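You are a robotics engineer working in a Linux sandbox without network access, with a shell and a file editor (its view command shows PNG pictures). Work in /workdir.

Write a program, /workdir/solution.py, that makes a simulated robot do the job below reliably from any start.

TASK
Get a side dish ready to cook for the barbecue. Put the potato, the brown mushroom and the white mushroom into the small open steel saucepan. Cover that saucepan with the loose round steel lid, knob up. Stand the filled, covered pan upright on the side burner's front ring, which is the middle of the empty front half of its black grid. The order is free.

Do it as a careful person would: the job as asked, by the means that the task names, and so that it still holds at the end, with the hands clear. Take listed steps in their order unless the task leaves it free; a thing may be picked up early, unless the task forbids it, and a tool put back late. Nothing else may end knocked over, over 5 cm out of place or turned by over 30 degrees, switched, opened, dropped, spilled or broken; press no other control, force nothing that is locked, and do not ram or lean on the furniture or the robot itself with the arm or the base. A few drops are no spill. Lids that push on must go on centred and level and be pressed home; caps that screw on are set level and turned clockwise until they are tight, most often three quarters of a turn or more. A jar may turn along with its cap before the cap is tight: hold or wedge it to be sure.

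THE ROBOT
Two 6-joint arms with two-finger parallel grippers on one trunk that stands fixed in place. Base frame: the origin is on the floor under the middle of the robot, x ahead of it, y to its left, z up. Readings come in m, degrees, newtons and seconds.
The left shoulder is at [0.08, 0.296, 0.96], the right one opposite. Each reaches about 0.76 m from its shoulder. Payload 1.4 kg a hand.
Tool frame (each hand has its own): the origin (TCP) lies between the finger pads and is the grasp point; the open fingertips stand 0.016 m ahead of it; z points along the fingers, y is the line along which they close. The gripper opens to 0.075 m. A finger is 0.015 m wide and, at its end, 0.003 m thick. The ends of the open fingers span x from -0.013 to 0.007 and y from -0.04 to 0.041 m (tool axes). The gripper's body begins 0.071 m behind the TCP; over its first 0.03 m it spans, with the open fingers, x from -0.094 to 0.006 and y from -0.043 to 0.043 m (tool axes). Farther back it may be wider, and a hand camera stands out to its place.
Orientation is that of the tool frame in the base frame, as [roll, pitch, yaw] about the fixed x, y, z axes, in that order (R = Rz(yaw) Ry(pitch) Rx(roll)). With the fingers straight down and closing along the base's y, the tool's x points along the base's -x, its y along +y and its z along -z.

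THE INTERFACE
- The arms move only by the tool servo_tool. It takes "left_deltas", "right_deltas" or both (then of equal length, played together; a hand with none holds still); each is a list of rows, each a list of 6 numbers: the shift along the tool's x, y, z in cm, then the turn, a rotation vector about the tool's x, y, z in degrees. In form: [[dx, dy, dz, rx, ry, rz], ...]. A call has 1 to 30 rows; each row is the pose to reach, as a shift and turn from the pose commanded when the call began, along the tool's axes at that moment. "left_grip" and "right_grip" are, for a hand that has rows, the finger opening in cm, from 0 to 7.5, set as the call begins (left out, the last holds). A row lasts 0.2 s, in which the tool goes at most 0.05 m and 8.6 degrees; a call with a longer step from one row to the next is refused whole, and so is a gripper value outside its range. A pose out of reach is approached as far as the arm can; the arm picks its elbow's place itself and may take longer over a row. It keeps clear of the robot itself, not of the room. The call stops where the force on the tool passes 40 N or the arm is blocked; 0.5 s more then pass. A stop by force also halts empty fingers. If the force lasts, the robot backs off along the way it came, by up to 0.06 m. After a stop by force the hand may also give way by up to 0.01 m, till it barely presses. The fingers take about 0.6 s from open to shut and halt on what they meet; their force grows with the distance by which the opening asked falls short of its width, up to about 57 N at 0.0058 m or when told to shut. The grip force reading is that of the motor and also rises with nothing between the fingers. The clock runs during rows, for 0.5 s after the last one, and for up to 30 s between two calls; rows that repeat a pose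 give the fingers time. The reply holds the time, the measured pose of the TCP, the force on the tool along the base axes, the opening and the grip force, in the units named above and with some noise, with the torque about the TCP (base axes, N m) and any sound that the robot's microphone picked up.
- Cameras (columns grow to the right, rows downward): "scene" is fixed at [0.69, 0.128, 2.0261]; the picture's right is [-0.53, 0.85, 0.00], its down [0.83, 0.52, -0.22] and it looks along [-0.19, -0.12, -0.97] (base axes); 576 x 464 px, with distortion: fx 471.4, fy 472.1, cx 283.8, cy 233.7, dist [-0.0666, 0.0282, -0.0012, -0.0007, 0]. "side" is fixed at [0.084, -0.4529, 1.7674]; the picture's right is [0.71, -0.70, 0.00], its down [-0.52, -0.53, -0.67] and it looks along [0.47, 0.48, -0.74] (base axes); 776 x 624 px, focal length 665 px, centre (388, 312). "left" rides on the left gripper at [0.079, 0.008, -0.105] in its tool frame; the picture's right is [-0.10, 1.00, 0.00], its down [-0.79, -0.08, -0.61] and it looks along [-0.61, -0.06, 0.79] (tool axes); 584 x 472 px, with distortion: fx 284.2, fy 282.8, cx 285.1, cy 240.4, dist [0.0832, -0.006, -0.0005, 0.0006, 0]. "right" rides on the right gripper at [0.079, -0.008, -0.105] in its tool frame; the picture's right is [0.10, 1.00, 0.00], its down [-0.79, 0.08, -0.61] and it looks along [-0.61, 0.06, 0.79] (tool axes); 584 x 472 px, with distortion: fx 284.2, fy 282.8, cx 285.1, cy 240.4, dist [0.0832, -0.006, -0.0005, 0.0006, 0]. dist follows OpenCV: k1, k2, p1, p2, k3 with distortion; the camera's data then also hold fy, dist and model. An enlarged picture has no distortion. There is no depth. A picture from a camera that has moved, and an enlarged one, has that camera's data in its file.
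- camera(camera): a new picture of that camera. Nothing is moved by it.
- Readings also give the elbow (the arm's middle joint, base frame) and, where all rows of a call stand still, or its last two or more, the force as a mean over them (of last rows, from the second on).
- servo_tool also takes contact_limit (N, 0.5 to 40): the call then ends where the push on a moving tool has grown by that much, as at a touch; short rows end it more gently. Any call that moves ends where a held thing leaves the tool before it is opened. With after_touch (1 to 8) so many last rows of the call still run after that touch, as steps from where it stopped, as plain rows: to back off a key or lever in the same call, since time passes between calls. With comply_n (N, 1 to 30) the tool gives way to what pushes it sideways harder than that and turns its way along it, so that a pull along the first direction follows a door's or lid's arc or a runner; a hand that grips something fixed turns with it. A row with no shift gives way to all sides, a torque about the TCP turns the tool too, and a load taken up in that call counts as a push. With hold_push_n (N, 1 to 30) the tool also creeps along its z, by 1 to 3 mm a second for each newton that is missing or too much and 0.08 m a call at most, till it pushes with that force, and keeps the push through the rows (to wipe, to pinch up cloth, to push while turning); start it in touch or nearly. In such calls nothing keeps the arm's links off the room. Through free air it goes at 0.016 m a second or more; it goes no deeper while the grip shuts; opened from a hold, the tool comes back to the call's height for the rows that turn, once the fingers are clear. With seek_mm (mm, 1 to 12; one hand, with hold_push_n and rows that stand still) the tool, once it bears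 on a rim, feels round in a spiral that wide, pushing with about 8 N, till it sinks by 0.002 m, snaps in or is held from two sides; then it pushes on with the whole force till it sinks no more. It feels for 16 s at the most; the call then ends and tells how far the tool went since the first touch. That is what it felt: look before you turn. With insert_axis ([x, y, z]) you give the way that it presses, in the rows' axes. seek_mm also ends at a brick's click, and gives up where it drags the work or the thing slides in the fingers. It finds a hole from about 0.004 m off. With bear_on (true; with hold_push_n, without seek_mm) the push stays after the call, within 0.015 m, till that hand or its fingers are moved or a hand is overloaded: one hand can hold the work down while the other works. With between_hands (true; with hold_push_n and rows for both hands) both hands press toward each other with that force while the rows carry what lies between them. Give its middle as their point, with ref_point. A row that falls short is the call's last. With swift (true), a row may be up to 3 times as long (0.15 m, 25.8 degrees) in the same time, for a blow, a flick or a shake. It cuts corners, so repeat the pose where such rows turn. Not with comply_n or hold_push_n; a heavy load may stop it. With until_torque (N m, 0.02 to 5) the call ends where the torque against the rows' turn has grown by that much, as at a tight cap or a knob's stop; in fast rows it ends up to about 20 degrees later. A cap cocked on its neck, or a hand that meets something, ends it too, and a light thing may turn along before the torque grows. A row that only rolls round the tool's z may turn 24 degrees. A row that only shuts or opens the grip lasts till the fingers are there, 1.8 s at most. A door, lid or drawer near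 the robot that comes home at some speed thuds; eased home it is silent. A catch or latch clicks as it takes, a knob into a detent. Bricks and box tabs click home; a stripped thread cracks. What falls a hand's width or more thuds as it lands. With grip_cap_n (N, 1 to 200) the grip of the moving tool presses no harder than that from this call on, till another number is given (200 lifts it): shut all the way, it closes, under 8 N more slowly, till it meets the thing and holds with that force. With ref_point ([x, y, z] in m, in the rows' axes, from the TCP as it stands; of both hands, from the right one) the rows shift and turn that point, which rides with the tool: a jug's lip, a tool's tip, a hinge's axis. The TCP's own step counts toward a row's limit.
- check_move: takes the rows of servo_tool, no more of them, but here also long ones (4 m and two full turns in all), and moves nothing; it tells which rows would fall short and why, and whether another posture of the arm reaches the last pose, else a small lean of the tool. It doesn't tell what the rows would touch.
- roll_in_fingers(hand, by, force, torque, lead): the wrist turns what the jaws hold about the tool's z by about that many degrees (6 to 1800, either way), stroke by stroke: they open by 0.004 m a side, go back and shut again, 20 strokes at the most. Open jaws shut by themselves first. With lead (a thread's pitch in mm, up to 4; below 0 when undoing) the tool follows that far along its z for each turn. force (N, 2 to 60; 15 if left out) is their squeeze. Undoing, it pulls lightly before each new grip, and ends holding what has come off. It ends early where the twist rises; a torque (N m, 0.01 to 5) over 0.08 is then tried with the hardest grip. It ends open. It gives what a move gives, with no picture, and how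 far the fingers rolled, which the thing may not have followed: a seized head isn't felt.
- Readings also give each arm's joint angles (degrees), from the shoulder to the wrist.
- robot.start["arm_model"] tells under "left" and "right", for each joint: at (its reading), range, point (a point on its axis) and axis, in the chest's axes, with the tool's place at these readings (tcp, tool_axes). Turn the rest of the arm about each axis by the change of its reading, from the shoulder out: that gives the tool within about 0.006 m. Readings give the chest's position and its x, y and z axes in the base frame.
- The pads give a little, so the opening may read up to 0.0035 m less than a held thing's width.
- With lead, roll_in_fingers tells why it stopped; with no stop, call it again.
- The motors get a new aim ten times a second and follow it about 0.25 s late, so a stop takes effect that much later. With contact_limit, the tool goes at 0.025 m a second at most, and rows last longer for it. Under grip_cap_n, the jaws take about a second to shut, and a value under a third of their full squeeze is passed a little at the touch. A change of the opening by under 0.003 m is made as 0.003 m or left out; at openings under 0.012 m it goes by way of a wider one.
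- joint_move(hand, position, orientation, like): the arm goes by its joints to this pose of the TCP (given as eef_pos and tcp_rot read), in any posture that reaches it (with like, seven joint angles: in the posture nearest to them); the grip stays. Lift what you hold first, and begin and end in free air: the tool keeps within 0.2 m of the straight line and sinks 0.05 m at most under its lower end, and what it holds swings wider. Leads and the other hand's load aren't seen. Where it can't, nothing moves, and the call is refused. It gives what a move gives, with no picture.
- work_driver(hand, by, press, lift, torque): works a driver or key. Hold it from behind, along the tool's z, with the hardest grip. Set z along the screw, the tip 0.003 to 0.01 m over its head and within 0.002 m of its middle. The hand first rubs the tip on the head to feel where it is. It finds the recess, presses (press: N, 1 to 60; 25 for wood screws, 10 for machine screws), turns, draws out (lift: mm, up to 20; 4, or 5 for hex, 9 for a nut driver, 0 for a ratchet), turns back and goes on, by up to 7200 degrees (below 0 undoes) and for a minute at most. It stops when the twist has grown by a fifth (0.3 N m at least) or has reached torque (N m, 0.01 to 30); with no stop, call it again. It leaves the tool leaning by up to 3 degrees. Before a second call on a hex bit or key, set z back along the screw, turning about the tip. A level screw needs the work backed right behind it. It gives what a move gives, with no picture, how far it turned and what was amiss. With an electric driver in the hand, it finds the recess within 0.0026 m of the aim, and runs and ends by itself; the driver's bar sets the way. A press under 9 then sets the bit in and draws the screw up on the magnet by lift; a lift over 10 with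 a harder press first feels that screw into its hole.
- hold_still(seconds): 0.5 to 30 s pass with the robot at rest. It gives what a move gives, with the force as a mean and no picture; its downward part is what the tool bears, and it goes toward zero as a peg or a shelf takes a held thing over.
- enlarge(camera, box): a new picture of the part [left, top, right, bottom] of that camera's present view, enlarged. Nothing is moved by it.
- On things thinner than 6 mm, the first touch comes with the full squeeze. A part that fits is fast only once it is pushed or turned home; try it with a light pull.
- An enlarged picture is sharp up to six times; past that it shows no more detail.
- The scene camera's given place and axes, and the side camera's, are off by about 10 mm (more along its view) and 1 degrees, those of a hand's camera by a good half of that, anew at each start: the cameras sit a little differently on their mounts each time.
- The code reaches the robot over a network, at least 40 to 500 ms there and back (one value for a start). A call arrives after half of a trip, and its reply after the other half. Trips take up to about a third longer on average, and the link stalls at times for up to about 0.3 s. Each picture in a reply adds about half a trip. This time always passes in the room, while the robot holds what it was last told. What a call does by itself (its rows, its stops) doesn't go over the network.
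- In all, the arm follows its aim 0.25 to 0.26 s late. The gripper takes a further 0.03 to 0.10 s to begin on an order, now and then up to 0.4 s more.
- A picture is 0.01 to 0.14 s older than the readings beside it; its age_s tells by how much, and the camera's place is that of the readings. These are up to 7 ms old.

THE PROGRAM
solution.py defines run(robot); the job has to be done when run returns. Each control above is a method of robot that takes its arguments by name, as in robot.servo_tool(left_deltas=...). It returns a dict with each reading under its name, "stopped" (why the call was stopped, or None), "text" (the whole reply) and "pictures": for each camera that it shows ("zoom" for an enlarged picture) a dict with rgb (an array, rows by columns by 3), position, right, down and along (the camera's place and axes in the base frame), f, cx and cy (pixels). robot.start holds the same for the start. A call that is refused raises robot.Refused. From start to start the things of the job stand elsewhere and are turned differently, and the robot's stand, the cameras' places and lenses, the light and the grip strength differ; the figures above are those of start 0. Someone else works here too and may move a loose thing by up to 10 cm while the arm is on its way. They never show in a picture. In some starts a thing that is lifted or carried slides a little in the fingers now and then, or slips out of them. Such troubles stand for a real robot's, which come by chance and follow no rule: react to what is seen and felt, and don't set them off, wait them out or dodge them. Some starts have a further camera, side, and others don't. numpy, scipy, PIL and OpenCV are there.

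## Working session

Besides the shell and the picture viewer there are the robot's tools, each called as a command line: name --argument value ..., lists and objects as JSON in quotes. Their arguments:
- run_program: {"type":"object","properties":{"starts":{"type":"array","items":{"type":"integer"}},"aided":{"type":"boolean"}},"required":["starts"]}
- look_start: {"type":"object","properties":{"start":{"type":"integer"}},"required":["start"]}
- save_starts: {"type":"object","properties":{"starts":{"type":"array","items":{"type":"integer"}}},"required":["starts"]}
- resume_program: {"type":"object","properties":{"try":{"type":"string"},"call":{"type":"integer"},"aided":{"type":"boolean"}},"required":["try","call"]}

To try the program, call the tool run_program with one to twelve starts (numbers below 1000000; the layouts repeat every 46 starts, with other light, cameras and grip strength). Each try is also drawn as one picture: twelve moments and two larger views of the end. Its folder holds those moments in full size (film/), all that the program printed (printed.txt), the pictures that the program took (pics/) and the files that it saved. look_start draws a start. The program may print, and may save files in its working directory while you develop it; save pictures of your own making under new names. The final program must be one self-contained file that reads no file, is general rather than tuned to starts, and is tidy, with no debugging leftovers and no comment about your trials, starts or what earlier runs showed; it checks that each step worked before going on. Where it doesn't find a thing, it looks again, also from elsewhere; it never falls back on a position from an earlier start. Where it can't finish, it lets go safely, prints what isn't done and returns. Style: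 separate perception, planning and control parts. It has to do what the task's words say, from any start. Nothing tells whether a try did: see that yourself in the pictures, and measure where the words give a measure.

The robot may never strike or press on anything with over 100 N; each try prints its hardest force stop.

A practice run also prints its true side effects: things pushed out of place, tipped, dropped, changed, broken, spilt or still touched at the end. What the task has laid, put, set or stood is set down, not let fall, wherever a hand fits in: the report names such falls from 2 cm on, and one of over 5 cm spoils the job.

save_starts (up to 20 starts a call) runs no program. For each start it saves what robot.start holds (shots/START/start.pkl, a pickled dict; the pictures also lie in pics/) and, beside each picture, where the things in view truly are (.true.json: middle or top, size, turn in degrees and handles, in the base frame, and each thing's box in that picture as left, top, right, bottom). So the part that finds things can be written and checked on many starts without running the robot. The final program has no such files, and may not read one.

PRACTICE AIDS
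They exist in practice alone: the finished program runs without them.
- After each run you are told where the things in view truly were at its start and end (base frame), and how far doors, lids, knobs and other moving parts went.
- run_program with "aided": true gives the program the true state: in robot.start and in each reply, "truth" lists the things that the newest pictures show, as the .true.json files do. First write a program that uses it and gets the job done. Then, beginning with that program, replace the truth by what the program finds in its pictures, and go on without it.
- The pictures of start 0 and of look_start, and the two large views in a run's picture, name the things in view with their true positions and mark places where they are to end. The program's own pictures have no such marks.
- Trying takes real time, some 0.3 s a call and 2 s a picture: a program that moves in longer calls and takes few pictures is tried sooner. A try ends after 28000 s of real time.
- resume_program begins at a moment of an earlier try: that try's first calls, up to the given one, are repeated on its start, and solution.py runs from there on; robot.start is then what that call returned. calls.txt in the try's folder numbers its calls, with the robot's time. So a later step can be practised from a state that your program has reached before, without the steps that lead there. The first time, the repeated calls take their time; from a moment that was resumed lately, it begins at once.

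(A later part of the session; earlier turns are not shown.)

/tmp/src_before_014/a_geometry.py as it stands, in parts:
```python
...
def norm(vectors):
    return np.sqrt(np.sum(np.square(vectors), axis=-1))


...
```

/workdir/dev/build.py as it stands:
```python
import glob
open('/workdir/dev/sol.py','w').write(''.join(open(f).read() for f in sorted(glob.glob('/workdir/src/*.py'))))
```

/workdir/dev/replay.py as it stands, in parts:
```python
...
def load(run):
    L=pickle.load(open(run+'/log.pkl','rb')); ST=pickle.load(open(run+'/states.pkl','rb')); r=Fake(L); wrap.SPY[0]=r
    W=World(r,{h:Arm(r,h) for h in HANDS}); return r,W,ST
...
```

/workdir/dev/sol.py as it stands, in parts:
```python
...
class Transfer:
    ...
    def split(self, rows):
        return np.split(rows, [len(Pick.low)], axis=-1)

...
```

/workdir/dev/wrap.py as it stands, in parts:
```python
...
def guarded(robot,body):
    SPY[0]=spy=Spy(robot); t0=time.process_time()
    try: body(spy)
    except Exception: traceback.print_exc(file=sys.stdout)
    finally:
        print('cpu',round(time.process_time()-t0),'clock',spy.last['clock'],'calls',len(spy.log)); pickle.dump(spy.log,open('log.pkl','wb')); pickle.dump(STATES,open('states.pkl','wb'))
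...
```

```bash
cd /workdir && cat src/g_job.py
```

```text
class Worker:
    """One hand at work: it takes things up and sets them down, guided by the cameras."""
    LOOKOUT = np.array([0, -20, 90, 82, 0, 0]) * DEG
    WORST_COST, HEAVY, PRESS = 150, 5.0, 4.0

    def __init__(self, world, hand):
        self.world, self.hand, self.arm = world, hand, world.arms[hand]
        self.way_out, self.opening = None, Gripper.WIDE
        self.awake = self.at_rest = self.alarmed = False

    def get_ready(self):
        if not self.awake:
            self.wake()
        elif not self.at_rest:
            self.recover()

    def wake(self):
        """Brings the hand up to its lookout and calibrates its camera."""
        arm, world = self.arm, self.world
        world.calibrate_mount(self.hand, world.robot.start["pictures"][self.hand])
        if arm.pose[2, 3] < 0.97:
            arm.move(drawn_back(self.hand, arm.pose, 0.02, 0.985 - arm.pose[2, 3]), 0.12)
        self.park()
        world.calibrate_mount(self.hand, world.robot.camera(camera=self.hand)["pictures"][self.hand])
        self.awake = True

    def way(self, start, end):
        arm, world = self.arm, self.world
        load = world.things.get(arm.load)
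        return plan_way(self.hand, start, end, round(arm.opening, 2), world.standing(), load, arm.grip)[1]

    def park(self, swing=0.0):
        self.arm.bias, self.way_out, self.at_rest = np.zeros(6), None, False
        self.arm.follow(self.way(self.arm.pose, forward(self.hand, self.LOOKOUT + [swing, 0, 0, 0, 0, 0])))
        self.arm.anchor()
        self.at_rest = True

    def step_aside(self, angle):
        """Swings the arm outward about its base, so that it hides other things and sees other things."""
        arm, swing = self.arm, angle if self.hand == "left" else -angle
        if not arm.load:
            self.park(swing)
        elif arm.weight < self.HEAVY:
            base = shift(*ARM_BASE[self.hand])
            high = lifted(self.hand, arm.pose, 0.01, max(COUNTER + 0.19 - arm.pose[2, 3], 0))
            arm.move(high)
            arm.follow(base @ turn("z", np.linspace(0, swing, 12)) @ inverse(base) @ high)

    def watch(self, name, overhead=False):
        """Corrects the estimates round a thing. A doubt of the hand's camera alone is heeded once."""
        close = self.world.look_at(name, self.hand) if name != "side burner" else None
        above = self.world.look_at(name, "scene") if overhead or close is False else None
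        if above is False or close is False and above is None and not self.alarmed:
            self.alarmed = True
            raise Trouble(f"the {name} is not where it was")

    def revise(self, family, row):
        cost, row = replan(family, row)
        if cost > self.WORST_COST:
            raise Trouble(f"the {family.name} cannot be moved as planned")
        return row

    def go(self, pose, speed=0.05):
        self.arm.move(pose, speed)
        self.arm.settle(pose)

    def holds(self, name):
        return 0.68 < self.arm.opening / self.world[name].width < 1.25

    def approach(self, family, row):
        """Brings the hand to the thing in stages, with a look after each; returns the revised row."""
        arm, name = self.arm, family.name

        def stage(fraction):
            target, stand_off = family.poses(row[None])
            return between(stand_off[0], target[0], [fraction])[0]

        self.opening, self.at_rest = family.opening, False
        arm.set_fingers(self.opening)
        way = self.way(arm.pose, stage(0))
        arm.follow(way[:max(np.argmax(norm(way[:, :3, 3] - way[-1, :3, 3]) < 0.08), 2)])
        self.watch(name, overhead=True)
        row = self.revise(family, row)
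        arm.follow(self.way(arm.pose, stage(0)))
        arm.settle(stage(0))
        self.watch(name, overhead=True)
        row = self.revise(family, row)
        self.way_out = stage(0)
        for fraction in (0.5, 1):
            self.go(stage(fraction))
            self.watch(name)
        arm.settle(stage(1))
        return row

    def slide(self, slide, row):
        arm, world = self.arm, self.world
        row = self.approach(slide, row)
        touch, pull = slide.poses(row[None])[0][0], slide.pulls(row[None])[0]
        arm.weight, arm.weight_point = -self.PRESS, slide.TIP
        arm.move(touch, 0.03)
        arm.move(pull @ touch, 0.03)
        world.put(world["lid"].at(shift(*arm.pose[:2, 3] - touch[:2, 3], 0) @ world["lid"].pose), spread(10, 1, 1, 3))
        arm.relax()
        arm.move(raised(arm.pose, 0.04))
        self.park()

    def transfer(self, transfer, row):
        row = self.approach(transfer, row)
        self.grip(transfer.name)
        self.deliver(transfer.place, transfer.split(row)[1])

    def deliver(self, place, row=None):
        self.at_rest = False
        self.set_down(place, self.carry_to(place, row))
        self.park()
        self.alarmed = False

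    def grip(self, name):
        arm, world = self.arm, self.world
        arm.set_fingers(0, world[name].squeeze)
        if not self.holds(name):
            raise Trouble(f"the fingers did not close on the {name}")
        arm.grip, arm.load = inverse(arm.pose) @ world[name].pose, name
        world.belief.reset(name, spread(3, 3, 3, 3))
        world.look_at(name, self.hand)

    def carry_to(self, place, row):
        """Lifts the thing and takes it to the entry of its place; a heavy one without a halt."""
        arm, thing = self.arm, self.world[self.arm.load]
        cost, row = plan(place) if row is None else replan(place, row)
        if cost > 4:
            cost, row = min((cost, row), plan(place), key=lambda option: option[0])
        if cost > self.WORST_COST:
            raise Trouble(f"the {thing.name} cannot be set down as it is held")
        heavy = thing.weight > self.HEAVY
        clear = lifted(self.hand, arm.pose, 0.005, 0.065 if heavy else 0.035)
        way = self.way(clear, place.poses(row[None])[1][0])
        arm.weight, arm.weight_point = thing.weight, carry(arm.grip, thing.weight_point[None])[0]
        self.way_out = None
        arm.follow(np.vstack([between(arm.pose, clear, np.linspace(0, 0.9, 8)), way]), at_once=heavy)
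        return row

    def set_down(self, place, row):
        """Lowers the thing in stages, with a look before each; a heavy one is let go only once it stands."""
        arm, world, name = self.arm, self.world, self.arm.load
        heavy = arm.weight > self.HEAVY

        def stage(fraction):
            release, entry = place.poses(row[None])
            return between(entry[0], release[0], [fraction])[0]

        for fraction in (0, 0.45, 0.75) if heavy else (0, 0.5, 0.85, 1):
            if not self.holds(name):
                raise Trouble(f"the {name} has slipped out")
            self.watch(place.base, overhead=fraction == 0 or not isinstance(place, IntoPan))
            row = self.revise(place, row)
            self.way_out = stage(0)
            self.go(stage(fraction), 0.04)
        self.watch(place.base, overhead=not isinstance(place, IntoPan))
        if heavy:
            arm.weight, arm.bias = 0.0, np.zeros(6)
            arm.move(stage(1), 0.02)
            arm.relax()
        else:
            arm.settle(stage(1))
        self.way_out = place.exits(arm.pose, stage(0))
        self.opening = max(place.opening, arm.opening + place.LOOSENING)
        self.let_go(place.rest_level(world[name].pose))
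        arm.move(self.way_out)

    def let_go(self, level):
        """Opens the fingers; the thing is expected at that level under them."""
        arm, world = self.arm, self.world
        thing = world[arm.load].tumbled()
        arm.load, arm.weight = None, 0.0
        world.put(thing.resting(*thing.position[:2], heading(thing.pose), level - thing.rest_height), thing.unrest)
        if world.knows("saucepan"):
            world.stow_vegetables()
        arm.set_fingers(self.opening)

    def recover(self):
        """After trouble: finds out whether the hand still holds its thing, and backs away."""
        arm, world = self.arm, self.world
        if arm.load:
            thing = world[arm.load]
            arm.set_fingers(0, thing.squeeze)
            if not self.holds(thing.name):
                self.let_go(world.floor_under(thing) + thing.rest_height)
        else:
            arm.relax()
            arm.set_fingers(self.opening)
        way_out, self.way_out = self.way_out, None
        if way_out is not None:
            arm.move(way_out)
        if not arm.load:
            self.park()
        self.at_rest = True

    def put_away(self):
        """Frees the hand: it sets its thing on the counter, or else lowers it where it is."""
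        arm, world = self.arm, self.world
        if arm.load:
            try:
                self.deliver(OnCounter(world, self.hand, arm.load))
            except (Trouble, world.robot.Refused):
                self.recover()
        if arm.load:
            thing = world[arm.load]
            level = world.floor_under(thing) + thing.rest_height
            arm.weight = 0.0
            arm.move(raised(arm.pose, level - thing.position[2]), 0.03)
            self.way_out = arm.pose @ shift(0, 0, -0.06)
            self.let_go(level)
            self.recover()


# ----------------------------------------------------------------------------------------------
# The job
# ----------------------------------------------------------------------------------------------

class Job:
    MOST_STEPS, GOOD_COST, FAIR_COST = 18, 4, 8
    MUSHROOMS = ("brown mushroom", "white mushroom")

    def __init__(self, robot):
        self.world = World(robot, {hand: Arm(robot, hand) for hand in HANDS})
        self.workers = {hand: Worker(self.world, hand) for hand in HANDS}
        self.troubles = (Trouble, robot.Refused)
        self.easings = {"potato": 1, "lid": 3}

    def survey(self):
        """Finds all things; where one is not found, the arms step aside and the hands' cameras help."""
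        world, fresh = self.world, not self.world.knows("side burner")
        for thing in world.standing("side burner"):
            world.belief.loosen(thing.name, spread(2, 0, 0, 2))
        for angle in np.array([0, 25, -20]) * DEG:
            if angle:
                for worker in self.workers.values():
                    worker.step_aside(angle)
            world.search("scene")
            if world.is_standing("saucepan"):
                world.inspect_pan()
            for hand in HANDS:
                if angle and world.unknown():
                    world.search(hand)
            if not world.unknown():
                break
        else:
            raise Trouble("not found: " + ", ".join(world.unknown()))
        if fresh:
            for hand in HANDS:
                world.look_at("saucepan", hand)

    def open_steps(self):
        """What is not done yet, in order: each thing with the kind of its place."""
        world = self.world
        steps = [("potato", PotatoIntoPan), *((name, MushroomIntoPan) for name in self.MUSHROOMS), ("lid", OnPan)]
        steps = [(name, place_kind) for name, place_kind in steps if name not in world.riders]
        if not world.is_standing("saucepan") or norm(world["saucepan"].position - world["side burner"].ring) > 0.02:
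            steps.append(("saucepan", OnRing))
        return steps

    def best_transfer(self, steps):
        """The cost, the row and the family of the best way to do one of some steps; the nearer hand comes first."""
        options = []
        for name, place_kind in steps:
            distances = {hand: norm(self.world[name].position - ARM_BASE[hand]) for hand in HANDS}
            for rank, hand in enumerate(sorted(HANDS, key=distances.get)):
                if (rank == 0 or distances[hand] < 0.8) and all(option[0] > self.GOOD_COST for option in options):
                    transfer = Transfer(self.world, hand, name, place_kind)
                    options.append((*plan(transfer), transfer))
        return min(options, key=lambda option: option[0])

    def ease(self, name, hand, cost):
        """Slides a far lid nearer, or lays an awkward potato better; tells whether it did."""
        worker = self.workers[hand]
        if not self.easings.get(name) or self.world.floor_under(self.world[name]) > COUNTER:
            return False
        if name == "lid" and cost > self.GOOD_COST:
            family, act = Slide(self.world, hand), worker.slide
        elif name == "potato" and cost > self.FAIR_COST:
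            family, act = Transfer(self.world, hand, name, OnCounter), worker.transfer
        else:
            return False
        easing_cost, row = plan(family)
        if easing_cost < cost:
            act(family, row)
            self.easings[name] -= 1
        return easing_cost < cost

    def do_next(self, steps):
        for hand, worker in self.workers.items():
            if worker.arm.load:
                name = worker.arm.load
                return worker.deliver(dict(steps)[name](self.world, hand, name))
        cost, row, transfer = self.best_transfer([step for step in steps if step[1] is steps[0][1]])
        if not self.ease(transfer.name, transfer.hand, cost):
            if cost > Worker.WORST_COST:
                raise Trouble(f"the {transfer.name} is out of reach")
            self.workers[transfer.hand].transfer(transfer, row)

    def run(self):
        for _ in range(self.MOST_STEPS):
            try:
                for worker in self.workers.values():
                    worker.get_ready()
                self.survey()
                if not self.open_steps():
                    print("Done: the filled and covered saucepan stands on the front ring.")
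                    return
                self.do_next(self.open_steps())
            except self.troubles as trouble:
                print(f"Trouble: {trouble}.")
        self.give_up()

    def give_up(self):
        for worker in self.workers.values():
            try:
                worker.get_ready()
                worker.put_away()
            except self.troubles as trouble:
                print(f"Trouble: {trouble}.")
        for name, place_kind in self.open_steps():
            print(f"Not done: the {name} is not {place_kind.words}.")


def run(robot):
    Job(robot).run()
```

```bash
cd /workdir && cat > solution.py <<'EOF'
import sys; sys.path.insert(0,'/workdir/dev')
from wrap import *
def run(robot): guarded(robot,sol.run)
EOF
cp solution.py dev/stub.py
python3 - <<'EOF'
import re
p='src/a_geometry.py'; s=open(p).read()
s=s.replace('''    return np.sqrt(np.sum(np.square(vectors), axis=-1))''','''    return np.sqrt(np.einsum("...k,...k->...", vectors, vectors))''')
open(p,'w').write(s)
EOF
python3 dev/build.py; cat dev/pl4.py; time python3 dev/pl4.py 1
```

```text
from det2 import *
def true_world(s):
    r=Fake(s); arms={h:Arm(r,h) for h in HANDS}; W=World(r,arms)
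    for t in layout(s).values(): W.put(t,spread(1,1,1,1))
    return W
def go(W,h,n,P):
    t=Transfer(W,h,n,P); k,row=plan(t); a,b=t.split(row); return k,t.pick.cost(a[None])[0],a,b,t
if __name__=='__main__':
  for s in map(int,sys.argv[1:]):
    W=true_world(s); t0=time.time(); out=[]; pan=W['saucepan']
    rr=lambda n,h='right':norm(W[n].position[:2]-ARM_BASE[h][:2])
    k,kp,a,b,t=go(W,'right','potato',PotatoIntoPan); g=t.place.goals(b[None])[0]
    if k>5:
        k0,d0=k,b[2]; k,kp,a,b,t=go(W,'right','potato',OnCounter); g=t.place.goals(b[None])[0]; out.append('P %.0f drop %.0f TURN %.0f(%.0f) by %s'%(k0,d0/MM,k,kp,((g[:2,3]-W['potato'].position[:2])/MM).round())); W.put(W['potato'].at(g),spread(1,1,1,1))
        k,kp,a,b,t=go(W,'right','potato',PotatoIntoPan); g=t.place.goals(b[None])[0]
    out.append('P r%.2f %.0f(%.0f) drop %.0f aside %.0f'%(rr('potato'),k,kp,b[2]/MM,-(inverse(g)@t.place.floor())[1,3]/MM)); W.stow(W['potato'].resting(*g[:2,3],heading(g),COUNTER+.003))
    for n in ('brown mushroom','white mushroom'):
        R=[go(W,h,n,MushroomIntoPan) for h in HANDS]; k,kp,a,b,t=min(R,key=lambda r:r[0]); g=t.place.goals(b[None])[0]
        rest=t.place.rest_level(g)
        out.append('%s L%.0f R%.0f drop %.0f top %.0f'%(n[0],R[0][0],R[1][0],(g[2,3]-rest)/MM,(rest+.023-COUNTER)/MM)); W.put(W[n].tumbled().at(shift(*g[:2,3],rest)),spread(1,1,1,1)); W.stow_vegetables()
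    k,kp,a,b,t=go(W,'right','lid',OnPan); out.append('L r%.3f %.0f(%.0f) %s'%(rr('lid'),k,kp,(a[:3]/DEG).round()))
    if k>4: f=Slide(W,'right'); k,row=plan(f); out.append('slide %.1f %s'%(k,(row/DEG).round()))
    W.stow(W['lid'].at(shift(*pan.position+.086*UP)))
    k,kp,a,b,t=go(W,'left','saucepan',OnRing); out.append('S %.0f(%.0f) y%.0f'%(k,kp,wrap(b[0])/DEG))
    print(s,' | '.join(out),round(time.time()-t0),flush=True)
1 P r0.41 1(1) drop 5 aside 17 | b L2 R27 drop 4 top 69 | w L13 R47 drop 22 top 73 | L r0.479 1(1) [35. 54. -0.] | S 5(2) y168 45
real	0m45.393s
user	0m47.632s
sys	0m0.742s
```

run_program --starts '[1,23,13]' --aided true

```text
start 1: the program ran to its end; ended at 507 s after 218 calls; force stops 0; side effects: mushroom broken; picture: runs/016_start1/film.png
truly, at the start (base frame, m): mushroom middle [0.578, 0.038, 0.942], turned -90.0 degrees; small saucepan middle [0.453, -0.022, 0.986], turned 148.0 degrees; mushroom middle [0.646, -0.005, 0.942], turned -90.0 degrees; potato middle [0.464, -0.236, 0.946], turned 5.0 degrees; small saucepan lid middle [0.529, -0.397, 0.939], turned -68.0 degrees; front ring top [0.783, 0.187, 0.948], turned -122.0 degrees; side burner igniter button middle [0.651, 0.299, 0.828], slid to -0.0 (shut 0.0, open 0.005); rear ring knob middle [0.606, 0.253, 0.766], turned to 0.0 degrees (shut 0.0, open 180.0)
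truly, at the end (base frame, m): mushroom middle [0.792, 0.228, 0.974], turned -50.0 degrees; small saucepan middle [0.692, 0.205, 1.014], turned 170.0 degrees; mushroom middle [0.747, 0.202, 0.975], turned -119.0 degrees; potato middle [0.789, 0.17, 0.978], turned 36.0 degrees; small saucepan lid middle [0.779, 0.186, 1.054], turned -44.0 degrees; front ring top [0.783, 0.187, 0.948], turned -122.0 degrees
truly, parts that move: side burner igniter button slides from 0 (shut) to 5 (open) mm: -0 at the start, -0 to -0 on the way, -0 at the end; rear ring knob turns from 0 (shut) to 180 (open) degrees: 0 at the start, 0 to 0 on the way, 0 at the end; front ring knob turns from 0 (shut) to 180 (open) degrees: 0 at the start, 0 to 0 on the way, 0 at the end; side burner drip tray slides from 0 (shut) to 360 (open) mm: 0 at the start, 0 to 0 on the way, 0 at the end
10 PLAN r P PotatoIntoPan 1
47 PLAN l B MushroomIntoPan 7
86 PLAN l W MushroomIntoPan 11
131 PLAN r L OnPan 1
171 REACH , 1.211]
right hand out of reach, approached as far as the arm can: row 1 (row 1: the arm can't take that pose from this posture; short by 0.0 m and 3
172 Trouble: the right arm was stopped.
179 PLAN l S OnRing 3
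218 Done: the filled and covered saucepan stands on the front ring.
cpu 163 clock 505.3 calls 219

start 23: the program ran to its end; ended at 1173 s after 552 calls; force stops 0; side effects: mushroom broken; picture: runs/016_start23/film.png
truly, at the start (base frame, m): mushroom middle [0.559, 0.047, 0.942], turned -45.0 degrees; small saucepan middle [0.512, -0.084, 0.986], turned -167.0 degrees; mushroom middle [0.637, 0.065, 0.942], turned -45.0 degrees; potato middle [0.757, -0.158, 0.946], turned -131.0 degrees; small saucepan lid middle [0.805, -0.349, 0.939], turned 44.0 degrees; front ring top [0.599, 0.297, 0.948], turned -77.0 degrees; side burner igniter button middle [0.425, 0.283, 0.828], slid to -0.0 (shut 0.0, open 0.005); front ring knob middle [0.398, 0.34, 0.761], turned to 0.0 degrees (shut 0.0, open 180.0); rear ring knob middle [0.426, 0.219, 0.766], turned to 0.0 degrees (shut 0.0, open 180.0); side burner drip tray middle [0.604, 0.309, 0.65], slid to 0.0 (shut 0.0, open 0.36); right igniter button middle [0.204, 0.703, 0.822], slid to -0.0 (shut 0.0, open 0.005)
truly, at the end (base frame, m): mushroom middle [0.59, -0.03, 0.947], turned 17.0 degrees; small saucepan middle [0.515, -0.085, 0.986], turned -167.0 degrees; mushroom middle [0.567, -0.066, 0.944], turned -82.0 degrees; potato middle [0.624, -0.069, 0.95], turned -138.0 degrees; small saucepan lid middle [0.792, -0.316, 0.939], turned 49.0 degrees; front ring top [0.599, 0.297, 0.948], turned -77.0 degrees; side burner igniter button middle [0.425, 0.283, 0.828], slid to -0.0 (shut 0.0, open 0.005); front ring knob middle [0.398, 0.34, 0.761], turned to 0.0 degrees (shut 0.0, open 180.0); rear ring knob middle [0.426, 0.219, 0.766], turned to 0.0 degrees (shut 0.0, open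 180.0)
truly, parts that move: side burner igniter button slides from 0 (shut) to 5 (open) mm: -0 at the start, -0 to -0 on the way, -0 at the end; front ring knob turns from 0 (shut) to 180 (open) degrees: 0 at the start, 0 to 0 on the way, 0 at the end; rear ring knob turns from 0 (shut) to 180 (open) degrees: 0 at the start, 0 to 0 on the way, 0 at the end; side burner drip tray slides from 0 (shut) to 360 (open) mm: 0 at the start, 0 to 0 on the way, 0 at the end; right igniter button slides from 0 (shut) to 5 (open) mm: -0 at the start, -0 to -0 on the way, -0 at the end
12 PLAN r P PotatoIntoPan 39
58 PLAN r P PotatoIntoPan 3
97 PLAN l W MushroomIntoPan 11
127 STOP stopped in row 3 (left hand): the arm was blocked (hand on something outside); the commanded pose is now the m
128 Trouble: the left arm was stopped.
146 STOP stopped in row 3 (left hand): the arm was blocked (hand on something outside); the commanded pose is now the m
147 Trouble: the left arm was stopped.
170 PLAN r B MushroomIntoPan 11
208 PLAN r L OnPan 66
208 SLIDE 9,68,-90,0 0.0
237 PLAN r L OnPan 65
237 SLIDE 6,68,-90,0 0.0
262 PLAN r L OnPan 65
262 SLIDE 15,68,-90,0 0.0
284 PLAN r L OnPan 63
305 STOP stopped in row 2 (right hand): the arm was blocked; the commanded pose is now the measured one
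306 Trouble: the right arm was stopped.
314 PLAN r L OnPan 60
332 STOP stopped in row 2 (right hand): the arm was blocked; the commanded pose is now the measured one
333 Trouble: the right arm was stopped.
341 PLAN r L OnPan 60
362 STOP stopped in row 2 (right hand): the arm was blocked; the commanded pose is now the measured one
363 Trouble: the right arm was stopped.
371 PLAN r L OnPan 63
392 STOP stopped in row 2 (right hand): the arm was blocked; the commanded pose is now the measured one
393 Trouble: the right arm was stopped.
401 PLAN r L OnPan 62
423 STOP stopped in row 2 (right hand): the arm was blocked; the commanded pose is now the measured one
424 Trouble: the right arm was stopped.
432 PLAN r L OnPan 62
454 STOP stopped in row 2 (right hand): the arm was blocked; the commanded pose is now the measured one
455 Trouble: the right arm was stopped.
463 PLAN r L OnPan 61
484 STOP stopped in row 2 (right hand): the arm was blocked; the commanded pose is now the measured one
485 Trouble: the right arm was stopped.
493 PLAN r L OnPan 64
514 STOP stopped in row 2 (right hand): the arm was blocked; the commanded pose is now the measured one
515 Trouble: the right arm was stopped.
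523 PLAN r L OnPan 64
545 STOP stopped in row 2 (right hand): the arm was blocked; the commanded pose is now the measured one
546 Trouble: the right arm was stopped.
552 Not done: the lid is not on the saucepan.
552 Not done: the saucepan is not on the front ring.
cpu 346 clock 1172.7 calls 553

start 13: the program ran to its end; ended at 656 s after 284 calls; force stops 0; side effects: none; picture: runs/016_start13/film.png
truly, at the start (base frame, m): mushroom middle [0.488, 0.047, 0.942], turned -45.0 degrees; small saucepan middle [0.441, -0.084, 0.986], turned -167.0 degrees; mushroom middle [0.566, 0.065, 0.942], turned -45.0 degrees; potato middle [0.557, -0.204, 0.946], turned -45.0 degrees; small saucepan lid middle [0.764, -0.327, 0.939], turned 176.0 degrees; front ring top [0.528, 0.297, 0.948], turned -77.0 degrees; side burner igniter button middle [0.355, 0.283, 0.828], slid to -0.0 (shut 0.0, open 0.005); rear ring knob middle [0.355, 0.219, 0.766], turned to 0.0 degrees (shut 0.0, open 180.0); front ring knob middle [0.327, 0.34, 0.761], turned to 0.0 degrees (shut 0.0, open 180.0); side burner drip tray middle [0.533, 0.309, 0.65], slid to 0.0 (shut 0.0, open 0.36); pan support middle [0.696, 0.346, 0.911], turned -77.0 degrees
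truly, at the end (base frame, m): mushroom middle [0.519, 0.34, 0.972], turned 51.0 degrees; small saucepan middle [0.439, 0.278, 1.014], turned -167.0 degrees; mushroom middle [0.488, 0.289, 0.975], turned -109.0 degrees; potato middle [0.555, 0.295, 0.978], turned 84.0 degrees; small saucepan lid middle [0.525, 0.298, 1.054], turned -180.0 degrees; front ring top [0.528, 0.297, 0.948], turned -77.0 degrees; side burner igniter button middle [0.355, 0.283, 0.828], slid to -0.0 (shut 0.0, open 0.005); front ring knob middle [0.327, 0.34, 0.761], turned to 0.0 degrees (shut 0.0, open 180.0); rear ring knob middle [0.355, 0.219, 0.766], turned to 0.0 degrees (shut 0.0, open 180.0)
truly, parts that move: side burner igniter button slides from 0 (shut) to 5 (open) mm: -0 at the start, -0 to -0 on the way, -0 at the end; rear ring knob turns from 0 (shut) to 180 (open) degrees: 0 at the start, 0 to 0 on the way, 0 at the end; front ring knob turns from 0 (shut) to 180 (open) degrees: 0 at the start, 0 to 0 on the way, 0 at the end; side burner drip tray slides from 0 (shut) to 360 (open) mm: 0 at the start, 0 to 0 on the way, 0 at the end
12 PLAN r P PotatoIntoPan 2
54 PLAN r B MushroomIntoPan 9
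97 PLAN l W MushroomIntoPan 6
147 PLAN r L OnPan 16
147 SLIDE 10,68,-90,0 0.0
171 PLAN r L OnPan 7
171 SLIDE -4,68,-90,0 0.0
198 PLAN r L OnPan 3
240 REACH  1.2068]
right hand out of reach, approached as far as the arm can: row 1 (row 1: the arm can't take that pose from this posture; short by 0.0 m and 3
241 Trouble: the right arm was stopped.
248 PLAN l S OnRing 0
284 Done: the filled and covered saucepan stands on the front ring.
cpu 190 clock 654.3 calls 285
```

```bash
cd /workdir && sed -n 1,400p runs/016_start1/dbg.txt | awk '$1>=45 && $1<=180' | cut -c1-170; ls runs/016_start1 | head -20
```

```text
46   look s G92/160(0,0,0) S78/104(1,1,0) L90/85(0,0,0) B98/48(-1,-1,0) W97/48(0,0,0) 
47   look s S69/91(0,0,0) P84/48(1,-3,0) B95/48(0,0,0) W96/48(0,0,0) 
47 SURVEY est  pan 520,-67,920 y149 | L 8,-326,0 | P 0,-21,29 | B 46,110,26 | W 116,70,26 | ring 251,265,28
47 SURVEY true pan 532,-71,920 y148 | M 46,109,22 top44 t0 | M 114,66,22 top44 t0 | P -3,-19,30 top57 t0 | L -3,-326,19 top39 t0 | ring 251,258,28
47 PLAN l B MushroomIntoPan 7
47   row -71,42,10 0,7 [ 0.83  0.14  0.12  0.02  0.02  0.03 -6.24  0.31 -0.28  0.04  0.13]
48   fingers (np.float64(0.07139999999999999),) -> 0.0709
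48   way 0.9
50   look l S70/85(12,-4,0) B53/48(13,-4,1) W47/44(12,-6,4) 
51   look s G67/32(-1,0,1) S70/76(0,0,1) B97/48(0,0,1) W96/48(0,0,1) 
51   replan 6.6
51   way 0.9
53   settle 2,-5,-1,0,0,-1 -> 0,0,0,0,0,0
54   look l S74/40(4,-1,2) B52/48(4,-1,2) W65/42(3,-2,2) 
55   look s G68/32(0,0,0) S69/76(0,0,0) B95/48(0,0,0) W96/48(0,0,0) 
55   replan 6.7
58   settle 0,3,-2,0,1,1 -> -1,0,0,0,0,0
59   look l S72/38(2,1,1) B58/48(2,1,1) W56/39(2,1,1) 
60   settle 0,-1,0,0,0,0 -> 0,-1,0,0,0,0
61   look l S59/21(-1,-2,1) B56/48(0,-3,0) W61/23(-1,-3,0) 
63   settle -1,-4,0,0,0,-1 -> -1,-2,1,0,0,-1
64   fingers (0, 4.0) -> 0.0452
65   look l S65/28(0,0,0) B52/23(0,-2,0) W59/21(-1,0,0) 
65   replan 6.9
65   way 0.9
67   look l S76/46(2,7,4) B42/21(0,0,-1) W67/27(1,6,5) 
68   look s G67/7(0,0,1) S53/39(0,-1,1) W96/48(1,1,1) 
68   replan 7.0
71   settle 0,5,12,-1,-1,1 -> 0,1,-2,0,0,0
72   look l S74/52(1,4,0) B36/21(1,-1,0) W63/25(1,3,0) 
72   replan 7.1
75   settle 2,0,-14,1,1,0 -> 1,-1,0,0,0,0
76   look l S80/42(-1,-1,1) B49/21(0,0,0) W70/44(-1,-1,1) 
76   replan 7.0
77   settle 0,0,1,0,0,0 -> 0,0,1,0,0,0
78   look l S79/35(-1,0,1) B94/10(0,0,0) W78/48(-1,0,1) 
78   replan 6.9
79   settle 1,-1,1,0,0,0 -> 1,-1,1,0,0,0
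80   look l S87/30(-1,0,0) B85/10(0,0,0) W77/48(-1,0,0) 
80   settle 0,-1,1,0,0,0 -> 0,-1,1,0,0,0
80 LETGO B fall 11
81   fingers (np.float64(0.0564),) -> 0.0565
82   way 0.9
85   look s G91/160(0,0,0) S78/104(0,0,0) L90/86(0,0,0) W97/48(0,0,0) 
86   look s G64/7(0,0,0) S68/90(0,0,0) P83/45(-1,0,0) B83/48(-1,11,0) W97/48(0,0,0) 
86 SURVEY est  pan 525,-71,920 y148 | L 1,-327,0 | P -1,-21,29 | B 21,33,48 | W 115,66,26 | ring 253,259,28
86 SURVEY true pan 532,-70,920 y148 | M 22,33,26 top51 t6 | M 114,65,22 top44 t0 | P -3,-20,30 top57 t0 | L -3,-327,19 top39 t0 | ring 251,257,28
86 PLAN l W MushroomIntoPan 11
86   row -48,51,5 0,7 [ 0.77 -0.59  0.15 -0.03  0.02  0.04 -6.28  0.07  0.29  0.02  0.18]
87   fingers (np.float64(0.07139999999999999),) -> 0.0716
87   way 0.9
89   look l S72/48(1,-1,-6) W75/48(0,-2,-6) 
90   look s G79/44(0,0,0) S70/46(1,0,1) W97/48(0,0,1) 
90   replan 10.8
90   way 0.9
93   settle 1,-4,-3,0,0,-1 -> -1,1,1,0,0,0
94   look l S67/19(0,-3,1) W73/48(0,-4,1) 
95   look s G76/46(0,0,0) S68/39(0,0,0) W94/26(0,0,0) 
95   replan 10.6
97   settle -2,0,1,0,1,0 -> -1,1,1,0,0,0
98   look l S66/12(0,-1,0) W86/48(0,-2,-1) 
102   settle -1,1,-7,0,1,1 -> -2,-2,2,0,0,-1
103   look l S98/8(-1,-2,0) W79/48(-1,-3,0) 
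106   settle -3,-5,2,0,0,-1 -> -2,-3,2,0,0,0
107   fingers (0, 4.0) -> 0.047
108   look l S74/9(0,-1,1) W40/30(-3,-2,4) 
108   replan 18.5
108   way 0.9
110   look l S69/88(0,0,0) W31/29(0,0,0) ABSENT ['W']
110   look l S70/88(-1,0,2) 
111   look s G59/7(0,0,0) S51/52(0,0,0) W16/12(0,-1,0) 
111   replan 13.9
114   settle 13,10,17,-1,-2,2 -> 1,-1,-1,0,0,0
115   look l S74/84(0,0,0) W34/29(0,0,0) ABSENT ['W']
115   look l S74/84(2,3,0) 
115   replan 13.7
119   settle 0,-2,-15,1,2,0 -> 0,0,0,0,0,0
120   look l S70/72(0,0,0) W34/26(0,0,0) ABSENT ['W']
120   look l S63/80(-3,-2,0) 
120   replan 13.6
121   settle 0,-1,0,0,0,0 -> 0,-1,0,0,0,0
122   look l S61/62(-2,1,1) W32/15(-1,-1,0) 
122   replan 13.7
124   settle -1,-2,0,-1,0,0 -> 0,0,1,0,0,0
125   look l S67/70(-1,1,0) W62/12(0,0,1) 
125   settle -1,1,0,0,0,0 -> -1,1,0,0,0,0
125 LETGO W fall 20
126   fingers (np.float64(0.0564),) -> 0.0563
127   way 0.9
130   look s G92/160(0,0,0) S62/104(-3,-1,0) L91/86(0,0,0) 
131   look s S69/91(0,-3,0) P84/40(-1,-4,0) B82/48(0,-4,0) W57/48(-5,6,0) 
131 SURVEY est  pan 523,-74,920 y146 | L 3,-324,0 | P -3,-22,28 | B 21,32,48 | W -27,21,52 | ring 257,262,28
131 SURVEY true pan 528,-75,920 y146 | M 24,33,26 top51 t5 | M -28,27,27 top59 t73 | P -2,-19,30 top57 t0 | L 1,-322,19 top39 t0 | ring 255,262,28
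131 PLAN r L OnPan 1
131   row 2,53,0 -2,4 [ 0.1   0.    0.   -6.27  0.    0.  ]
132   fingers (np.float64(0.0504),) -> 0.0506
132   way 0.9
134   look r L85/78(2,-1,-4) 
135   look s L94/76(0,0,0) 
135   replan 0.6
135   way 0.9
137   settle 0,0,-5,0,0,0 -> 0,0,-1,0,0,0
138   look r L93/70(2,0,0) 
139   look s L92/69(0,0,0) 
139   replan 0.6
143   settle 5,-1,6,0,0,0 -> -1,0,0,0,0,0
144   look r L80/62(1,1,0) 
146   settle 4,-1,2,0,-1,0 -> 0,0,0,0,0,0
147   look r L78/53(1,0,0) 
147   settle 0,0,0,0,0,0 -> 0,0,0,0,0,0
148   fingers (0, 200.0) -> 0.0266
149   look r L81/39(1,0,0) 
149   replan 0.0
149   way 0.9
151   look r S86/24(1,-4,4) L61/37(0,0,0) 
152   look s S81/17(0,0,0) L95/44(-3,-1,0) 
152   replan 0.0
154   settle -3,-4,6,0,-1,0 -> -1,-1,0,0,0,0
155   look r S84/25(0,0,0) L66/37(0,0,0) 
156   look s S81/18(0,0,0) L95/44(-1,1,0) 
156   replan 0.0
158   settle 0,-2,-2,0,0,0 -> 1,-1,0,0,0,0
159   look r S67/32(0,-2,0) L57/37(0,0,0) 
160   look s S72/19(0,0,0) L97/44(-1,0,0) 
160   replan 0.0
162   settle 0,0,-2,0,1,0 -> 0,0,1,0,0,0
163   look r S79/18(0,0,0) L55/37(0,0,0) 
164   look s S66/21(0,0,0) L97/43(0,0,0) 
164   replan 0.0
166   settle 0,1,-2,0,0,0 -> 1,0,-2,0,0,0
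167   look r L60/38(0,0,0) 
168   look s S71/20(0,0,0) L97/43(0,-1,0) 
170   settle 1,1,-2,-1,1,0 -> 0,1,0,0,0,0
170 LETGO L fall 0
171 REACH , 1.211]
172 Trouble: the right arm was stopped.
172 RECOVER
174   fingers (np.float64(0.0464),) -> 0.0466
175   way 0.9
178   look s G92/160(0,0,0) S81/40(0,0,0) L80/86(-4,-1,0) 
179   look s S79/27(0,1,0) L86/86(0,0,0) 
179 SURVEY est  pan 524,-74,920 y146 | L -4,-2,86 | P -3,-22,28 | B 21,32,48 | W -27,20,52 | ring 254,263,28
179 SURVEY true pan 528,-75,920 y146 | M 24,33,26 top51 t5 | M -28,27,27 top59 t73 | P -2,-19,30 top57 t0 | L -4,0,106 top125 t0 | ring 255,262,28
179 PLAN l S OnRing 3
179   row -96,89,-118 -1,-4 [ 0.25 -0.42  0.    2.98  0.03  0.  ]
180   fingers (0.039,) -> 0.0394
180   way 0.9
calls.txt
dbg.txt
film
film.png
log.pkl
look_007.jpg
look_008.jpg
look_009.jpg
look_009a.jpg
look_010.jpg
look_013.jpg
look_014.jpg
look_018.jpg
look_019.jpg
look_022.jpg
look_024.jpg
look_026.jpg
look_028.jpg
look_029.jpg
look_034.jpg
```

View /workdir/runs/016_start1/film.png

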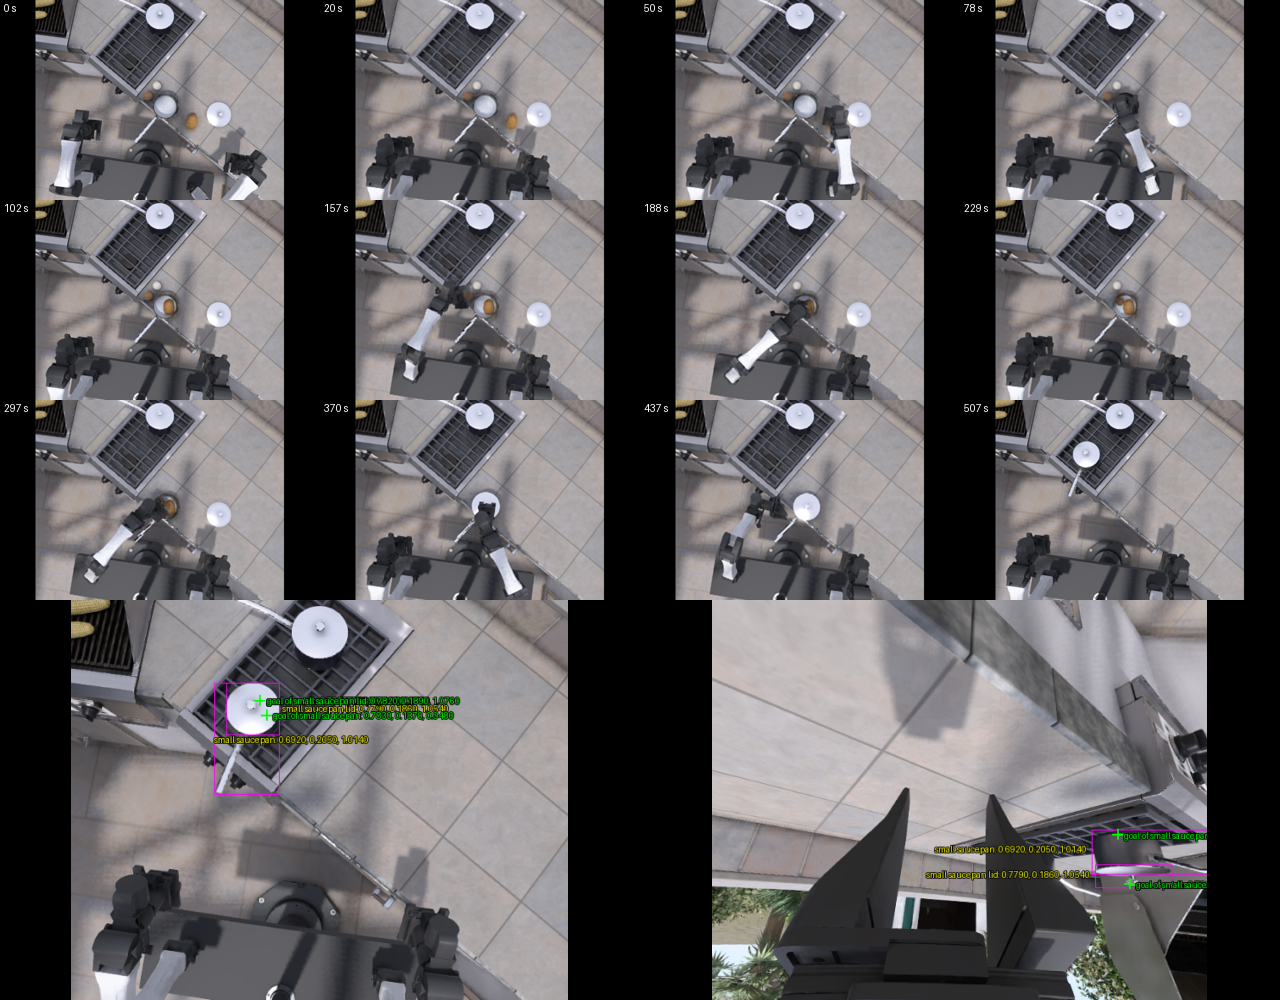

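```bash
cd /workdir && cat > dev/griptrace.py <<'EOF'
import sys,pickle,numpy as np
run=sys.argv[1]; a,b=int(sys.argv[2]),int(sys.argv[3])
L=pickle.load(open('runs/%s/log.pkl'%run,'rb'))
for i,(n,k,o) in enumerate(L):
    if a<=i<=b and n=='servo_tool':
        h='left' if 'left_deltas' in k else 'right'
        print(i,h[0],'rows',len(k[h+'_deltas']),'grip',k.get(h+'_grip'),'cap',k.get('grip_cap_n'),'t',o['clock'],'w',o[h+'_gripper_width'],'gf',o[h+'_grip_force'],'F',o[h+'_ft_force'],[l for l in o['text'].split('\n') if not any(x in l for x in ('eef_pos','tcp_rot','ft_force','wrist_torque','gripper_width','grip_force','joint angles','elbow','chest','clock','truth'))][:3])
EOF
python3 dev/griptrace.py 016_start1 60 128 | cut -c1-260; python3 - <<'EOF'
import pickle
L=pickle.load(open('/workdir/runs/016_start1/log.pkl','rb'))
print([t for t in L[130][2]['truth'] if t['name']=='mushroom'])
print([t for t in L[85][2]['truth'] if t['name']=='mushroom'])
EOF
```

```text
60 l rows 6 grip None cap None t 159.7 w 0.0709 gf 0.1 F [-10.3, 4.1, -2.1] ["left joints allow a turn about the tool's z of: [60.0, -50.0]"]
62 l rows 3 grip None cap None t 162.3 w 0.0709 gf 0.0 F [6.1, -1.9, 2.7] ["left joints allow a turn about the tool's z of: [60.0, -40.0]"]
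63 l rows 3 grip None cap None t 163.8 w 0.0709 gf 0.0 F [-4.5, 2.8, -0.4] ["left joints allow a turn about the tool's z of: [60.0, -40.0]"]
64 l rows 2 grip 0.0 cap 4.0 t 166.5 w 0.0452 gf 8.0 F [-5.9, 1.8, 0.6] ['left_mean force: [-5.19, 2.03, -0.67]', 'right_mean force: [0.63, 0.62, 0.63]', "left joints allow a turn about the tool's z of: [60.0, -40.0]"]
66 l rows 13 grip None cap None t 176.6 w 0.0427 gf 6.3 F [8.4, -5.4, 2.9] ["left joints allow a turn about the tool's z of: [70.0, -160.0]"]
69 l rows 6 grip None cap None t 181.1 w 0.0427 gf 5.9 F [7.2, -5.1, 1.2] ["left joints allow a turn about the tool's z of: [70.0, -160.0]"]
70 l rows 3 grip None cap None t 182.5 w 0.0427 gf 5.8 F [3.9, -2.8, 0.8] ["left joints allow a turn about the tool's z of: [70.0, -160.0]"]
71 l rows 3 grip None cap None t 184.0 w 0.0427 gf 5.5 F [4.2, -4.1, 1.7] ["left joints allow a turn about the tool's z of: [70.0, -160.0]"]
73 l rows 9 grip None cap None t 187.8 w 0.0427 gf 5.6 F [-2.8, 1.5, -0.9] ["left joints allow a turn about the tool's z of: [70.0, -160.0]"]
74 l rows 3 grip None cap None t 189.3 w 0.0427 gf 6.1 F [-10.0, 8.1, -5.4] ["left joints allow a turn about the tool's z of: [70.0, -160.0]"]
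75 l rows 3 grip None cap None t 190.8 w 0.0427 gf 6.0 F [-3.2, 1.9, -1.2] ["left joints allow a turn about the tool's z of: [70.0, -160.0]"]
77 l rows 7 grip None cap None t 194.6 w 0.0427 gf 6.1 F [6.3, -6.5, 4.4] ["left joints allow a turn about the tool's z of: [80.0, -160.0]"]
79 l rows 4 grip None cap None t 197.8 w 0.0427 gf 5.5 F [-0.1, 0.1, 0.5] ["left joints allow a turn about the tool's z of: [80.0, -160.0]"]
81 l rows 2 grip 5.64 cap 200.0 t 200.2 w 0.0565 gf 0.1 F [3.4, -3.7, 2.2] ['left_mean force: [-0.04, -0.51, 1.27]', 'right_mean force: [0.74, 0.59, 0.16]', "left joints allow a turn about the tool's z of: [80.0, -160.0]"]
82 l rows 11 grip None cap None t 203.2 w 0.0565 gf 0.1 F [4.1, -2.8, 0.8] ["left joints allow a turn about the tool's z of: [80.0, -160.0]"]
83 l rows 28 grip None cap None t 211.6 w 0.0565 gf 0.1 F [1.9, -1.0, 2.8] ["left joints allow a turn about the tool's z of: [120.0, -130.0]"]
87 l rows 2 grip 7.139999999999999 cap 200.0 t 228.6 w 0.0716 gf 0.0 F [2.3, 0.2, 1.8] ['left_mean force: [0.8, 0.11, 0.89]', 'right_mean force: [0.29, 0.51, 0.08]', "left joints allow a turn about the tool's z of: [120.0, -130.0]"]
88 l rows 25 grip None cap None t 235.8 w 0.0716 gf 0.1 F [-8.2, 2.3, -3.3] ["left joints allow a turn about the tool's z of: [100.0, -140.0]"]
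91 l rows 10 grip None cap None t 242.9 w 0.0716 gf 0.1 F [-4.4, 1.8, -0.6] ["left joints allow a turn about the tool's z of: [90.0, -140.0]"]
92 l rows 3 grip None cap None t 244.4 w 0.0716 gf 0.2 F [-1.7, 1.3, 0.7] ["left joints allow a turn about the tool's z of: [90.0, -140.0]"]
93 l rows 3 grip None cap None t 245.8 w 0.0716 gf 0.0 F [-5.7, 2.1, -1.0] ["left joints allow a turn about the tool's z of: [90.0, -140.0]"]
96 l rows 6 grip None cap None t 250.4 w 0.0716 gf 0.2 F [-0.4, 1.2, 1.0] ["left joints allow a turn about the tool's z of: [90.0, -140.0]"]
97 l rows 3 grip None cap None t 252.0 w 0.0716 gf 0.1 F [-7.3, 3.2, -2.2] ["left joints allow a turn about the tool's z of: [90.0, -140.0]"]
99 l rows 7 grip None cap None t 255.3 w 0.0715 gf 0.1 F [-4.7, 4.0, 0.0] ["left joints allow a turn about the tool's z of: [90.0, -20.0]"]
100 l rows 3 grip None cap None t 256.7 w 0.0715 gf 0.0 F [-6.3, 3.7, -0.5] ["left joints allow a turn about the tool's z of: [90.0, -20.0]"]
101 l rows 3 grip None cap None t 258.2 w 0.0715 gf 0.1 F [7.7, -1.5, 3.3] ["left joints allow a turn about the tool's z of: [90.0, -70.0]"]
102 l rows 3 grip None cap None t 259.7 w 0.0715 gf 0.1 F [4.7, -1.2, 1.2] ["left joints allow a turn about the tool's z of: [90.0, -20.0]"]
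104 l rows 3 grip None cap None t 262.2 w 0.0715 gf 0.0 F [-6.1, 5.3, -1.4] ["left joints allow a turn about the tool's z of: [90.0, -20.0]"]
105 l rows 3 grip None cap None t 263.7 w 0.0713 gf 0.1 F [4.5, 2.4, 1.8] ["left joints allow a turn about the tool's z of: [90.0, -20.0]"]
106 l rows 3 grip None cap None t 265.2 w 0.0713 gf 0.1 F [1.5, 2.6, 0.3] ["left joints allow a turn about the tool's z of: [90.0, -20.0]"]
107 l rows 2 grip 0.0 cap 4.0 t 268.1 w 0.047 gf 3.1 F [-4.3, 2.4, 0.0] ['left_mean force: [0.11, 1.34, 0.16]', 'right_mean force: [0.34, 0.16, 0.21]', "left joints allow a turn about the tool's z of: [90.0, -20.0]"]
109 l rows 22 grip None cap None t 282.0 w 0.0445 gf 6.1 F [7.7, -3.1, 1.8] ["left joints allow a turn about the tool's z of: [110.0, -120.0]"]
112 l rows 8 grip None cap None t 287.3 w 0.0445 gf 5.8 F [2.2, -2.1, -0.7] ["left joints allow a turn about the tool's z of: [110.0, -120.0]"]
113 l rows 3 grip None cap None t 288.7 w 0.0445 gf 6.2 F [0.4, -1.7, -1.5] ["left joints allow a turn about the tool's z of: [110.0, -120.0]"]
114 l rows 3 grip None cap None t 290.1 w 0.0445 gf 5.7 F [4.7, -2.7, 0.1] ["left joints allow a turn about the tool's z of: [110.0, -120.0]"]
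116 l rows 11 grip None cap None t 294.5 w 0.0445 gf 5.7 F [-7.1, 3.6, -4.1] ["left joints allow a turn about the tool's z of: [110.0, -130.0]"]
117 l rows 3 grip None cap None t 295.9 w 0.0445 gf 5.5 F [0.9, 0.2, -0.8] ["left joints allow a turn about the tool's z of: [110.0, -130.0]"]
118 l rows 3 grip None cap None t 297.4 w 0.0445 gf 5.6 F [-3.1, 2.4, -0.1] ["left joints allow a turn about the tool's z of: [110.0, -130.0]"]
119 l rows 3 grip None cap None t 298.9 w 0.0445 gf 5.4 F [-4.0, 2.3, -1.6] ["left joints allow a turn about the tool's z of: [110.0, -130.0]"]
121 l rows 8 grip None cap None t 303.0 w 0.0445 gf 5.8 F [-4.0, 2.8, -1.4] ["left joints allow a turn about the tool's z of: [110.0, -130.0]"]
123 l rows 5 grip None cap None t 306.2 w 0.0445 gf 6.2 F [-6.2, 3.2, -2.5] ["left joints allow a turn about the tool's z of: [100.0, -130.0]"]
124 l rows 3 grip None cap None t 307.8 w 0.0445 gf 5.5 F [-6.9, 5.0, -2.8] ["left joints allow a turn about the tool's z of: [100.0, -130.0]"]
126 l rows 2 grip 5.64 cap 200.0 t 310.1 w 0.0563 gf 0.0 F [1.4, -0.7, 0.9] ['left_mean force: [0.79, -0.31, 0.78]', 'right_mean force: [0.29, 0.3, -0.12]', "left joints allow a turn about the tool's z of: [100.0, -130.0]"]
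127 l rows 13 grip None cap None t 313.5 w 0.0563 gf 0.0 F [3.9, -3.0, 0.8] ["left joints allow a turn about the tool's z of: [110.0, -130.0]"]
128 l rows 29 grip None cap None t 321.9 w 0.0563 gf 0.0 F [0.6, -0.5, 0.4] ["left joints allow a turn about the tool's z of: [120.0, -130.0]"]
[{'name': 'mushroom', 'centre': [0.552, -0.042, 0.946], 'size': [0.05, 0.05, 0.044], 'yaw': -73.0, 'tilt': 5, 'foot_top_z': [0.922, 0.971]}, {'name': 'mushroom', 'centre': [0.5, -0.048, 0.947], 'size': [0.05, 0.05, 0.044], 'yaw': -145.0, 'tilt': 73, 'foot_top_z': [0.914, 0.979]}]
[{'name': 'mushroom', 'centre': [0.554, -0.037, 0.946], 'size': [0.05, 0.05, 0.044], 'yaw': -71.0, 'tilt': 6, 'foot_top_z': [0.922, 0.971]}, {'name': 'mushroom', 'centre': [0.646, -0.005, 0.942], 'size': [0.05, 0.05, 0.044], 'yaw': -90.0, 'tilt': 0, 'foot_top_z': [0.92, 0.964]}]
```

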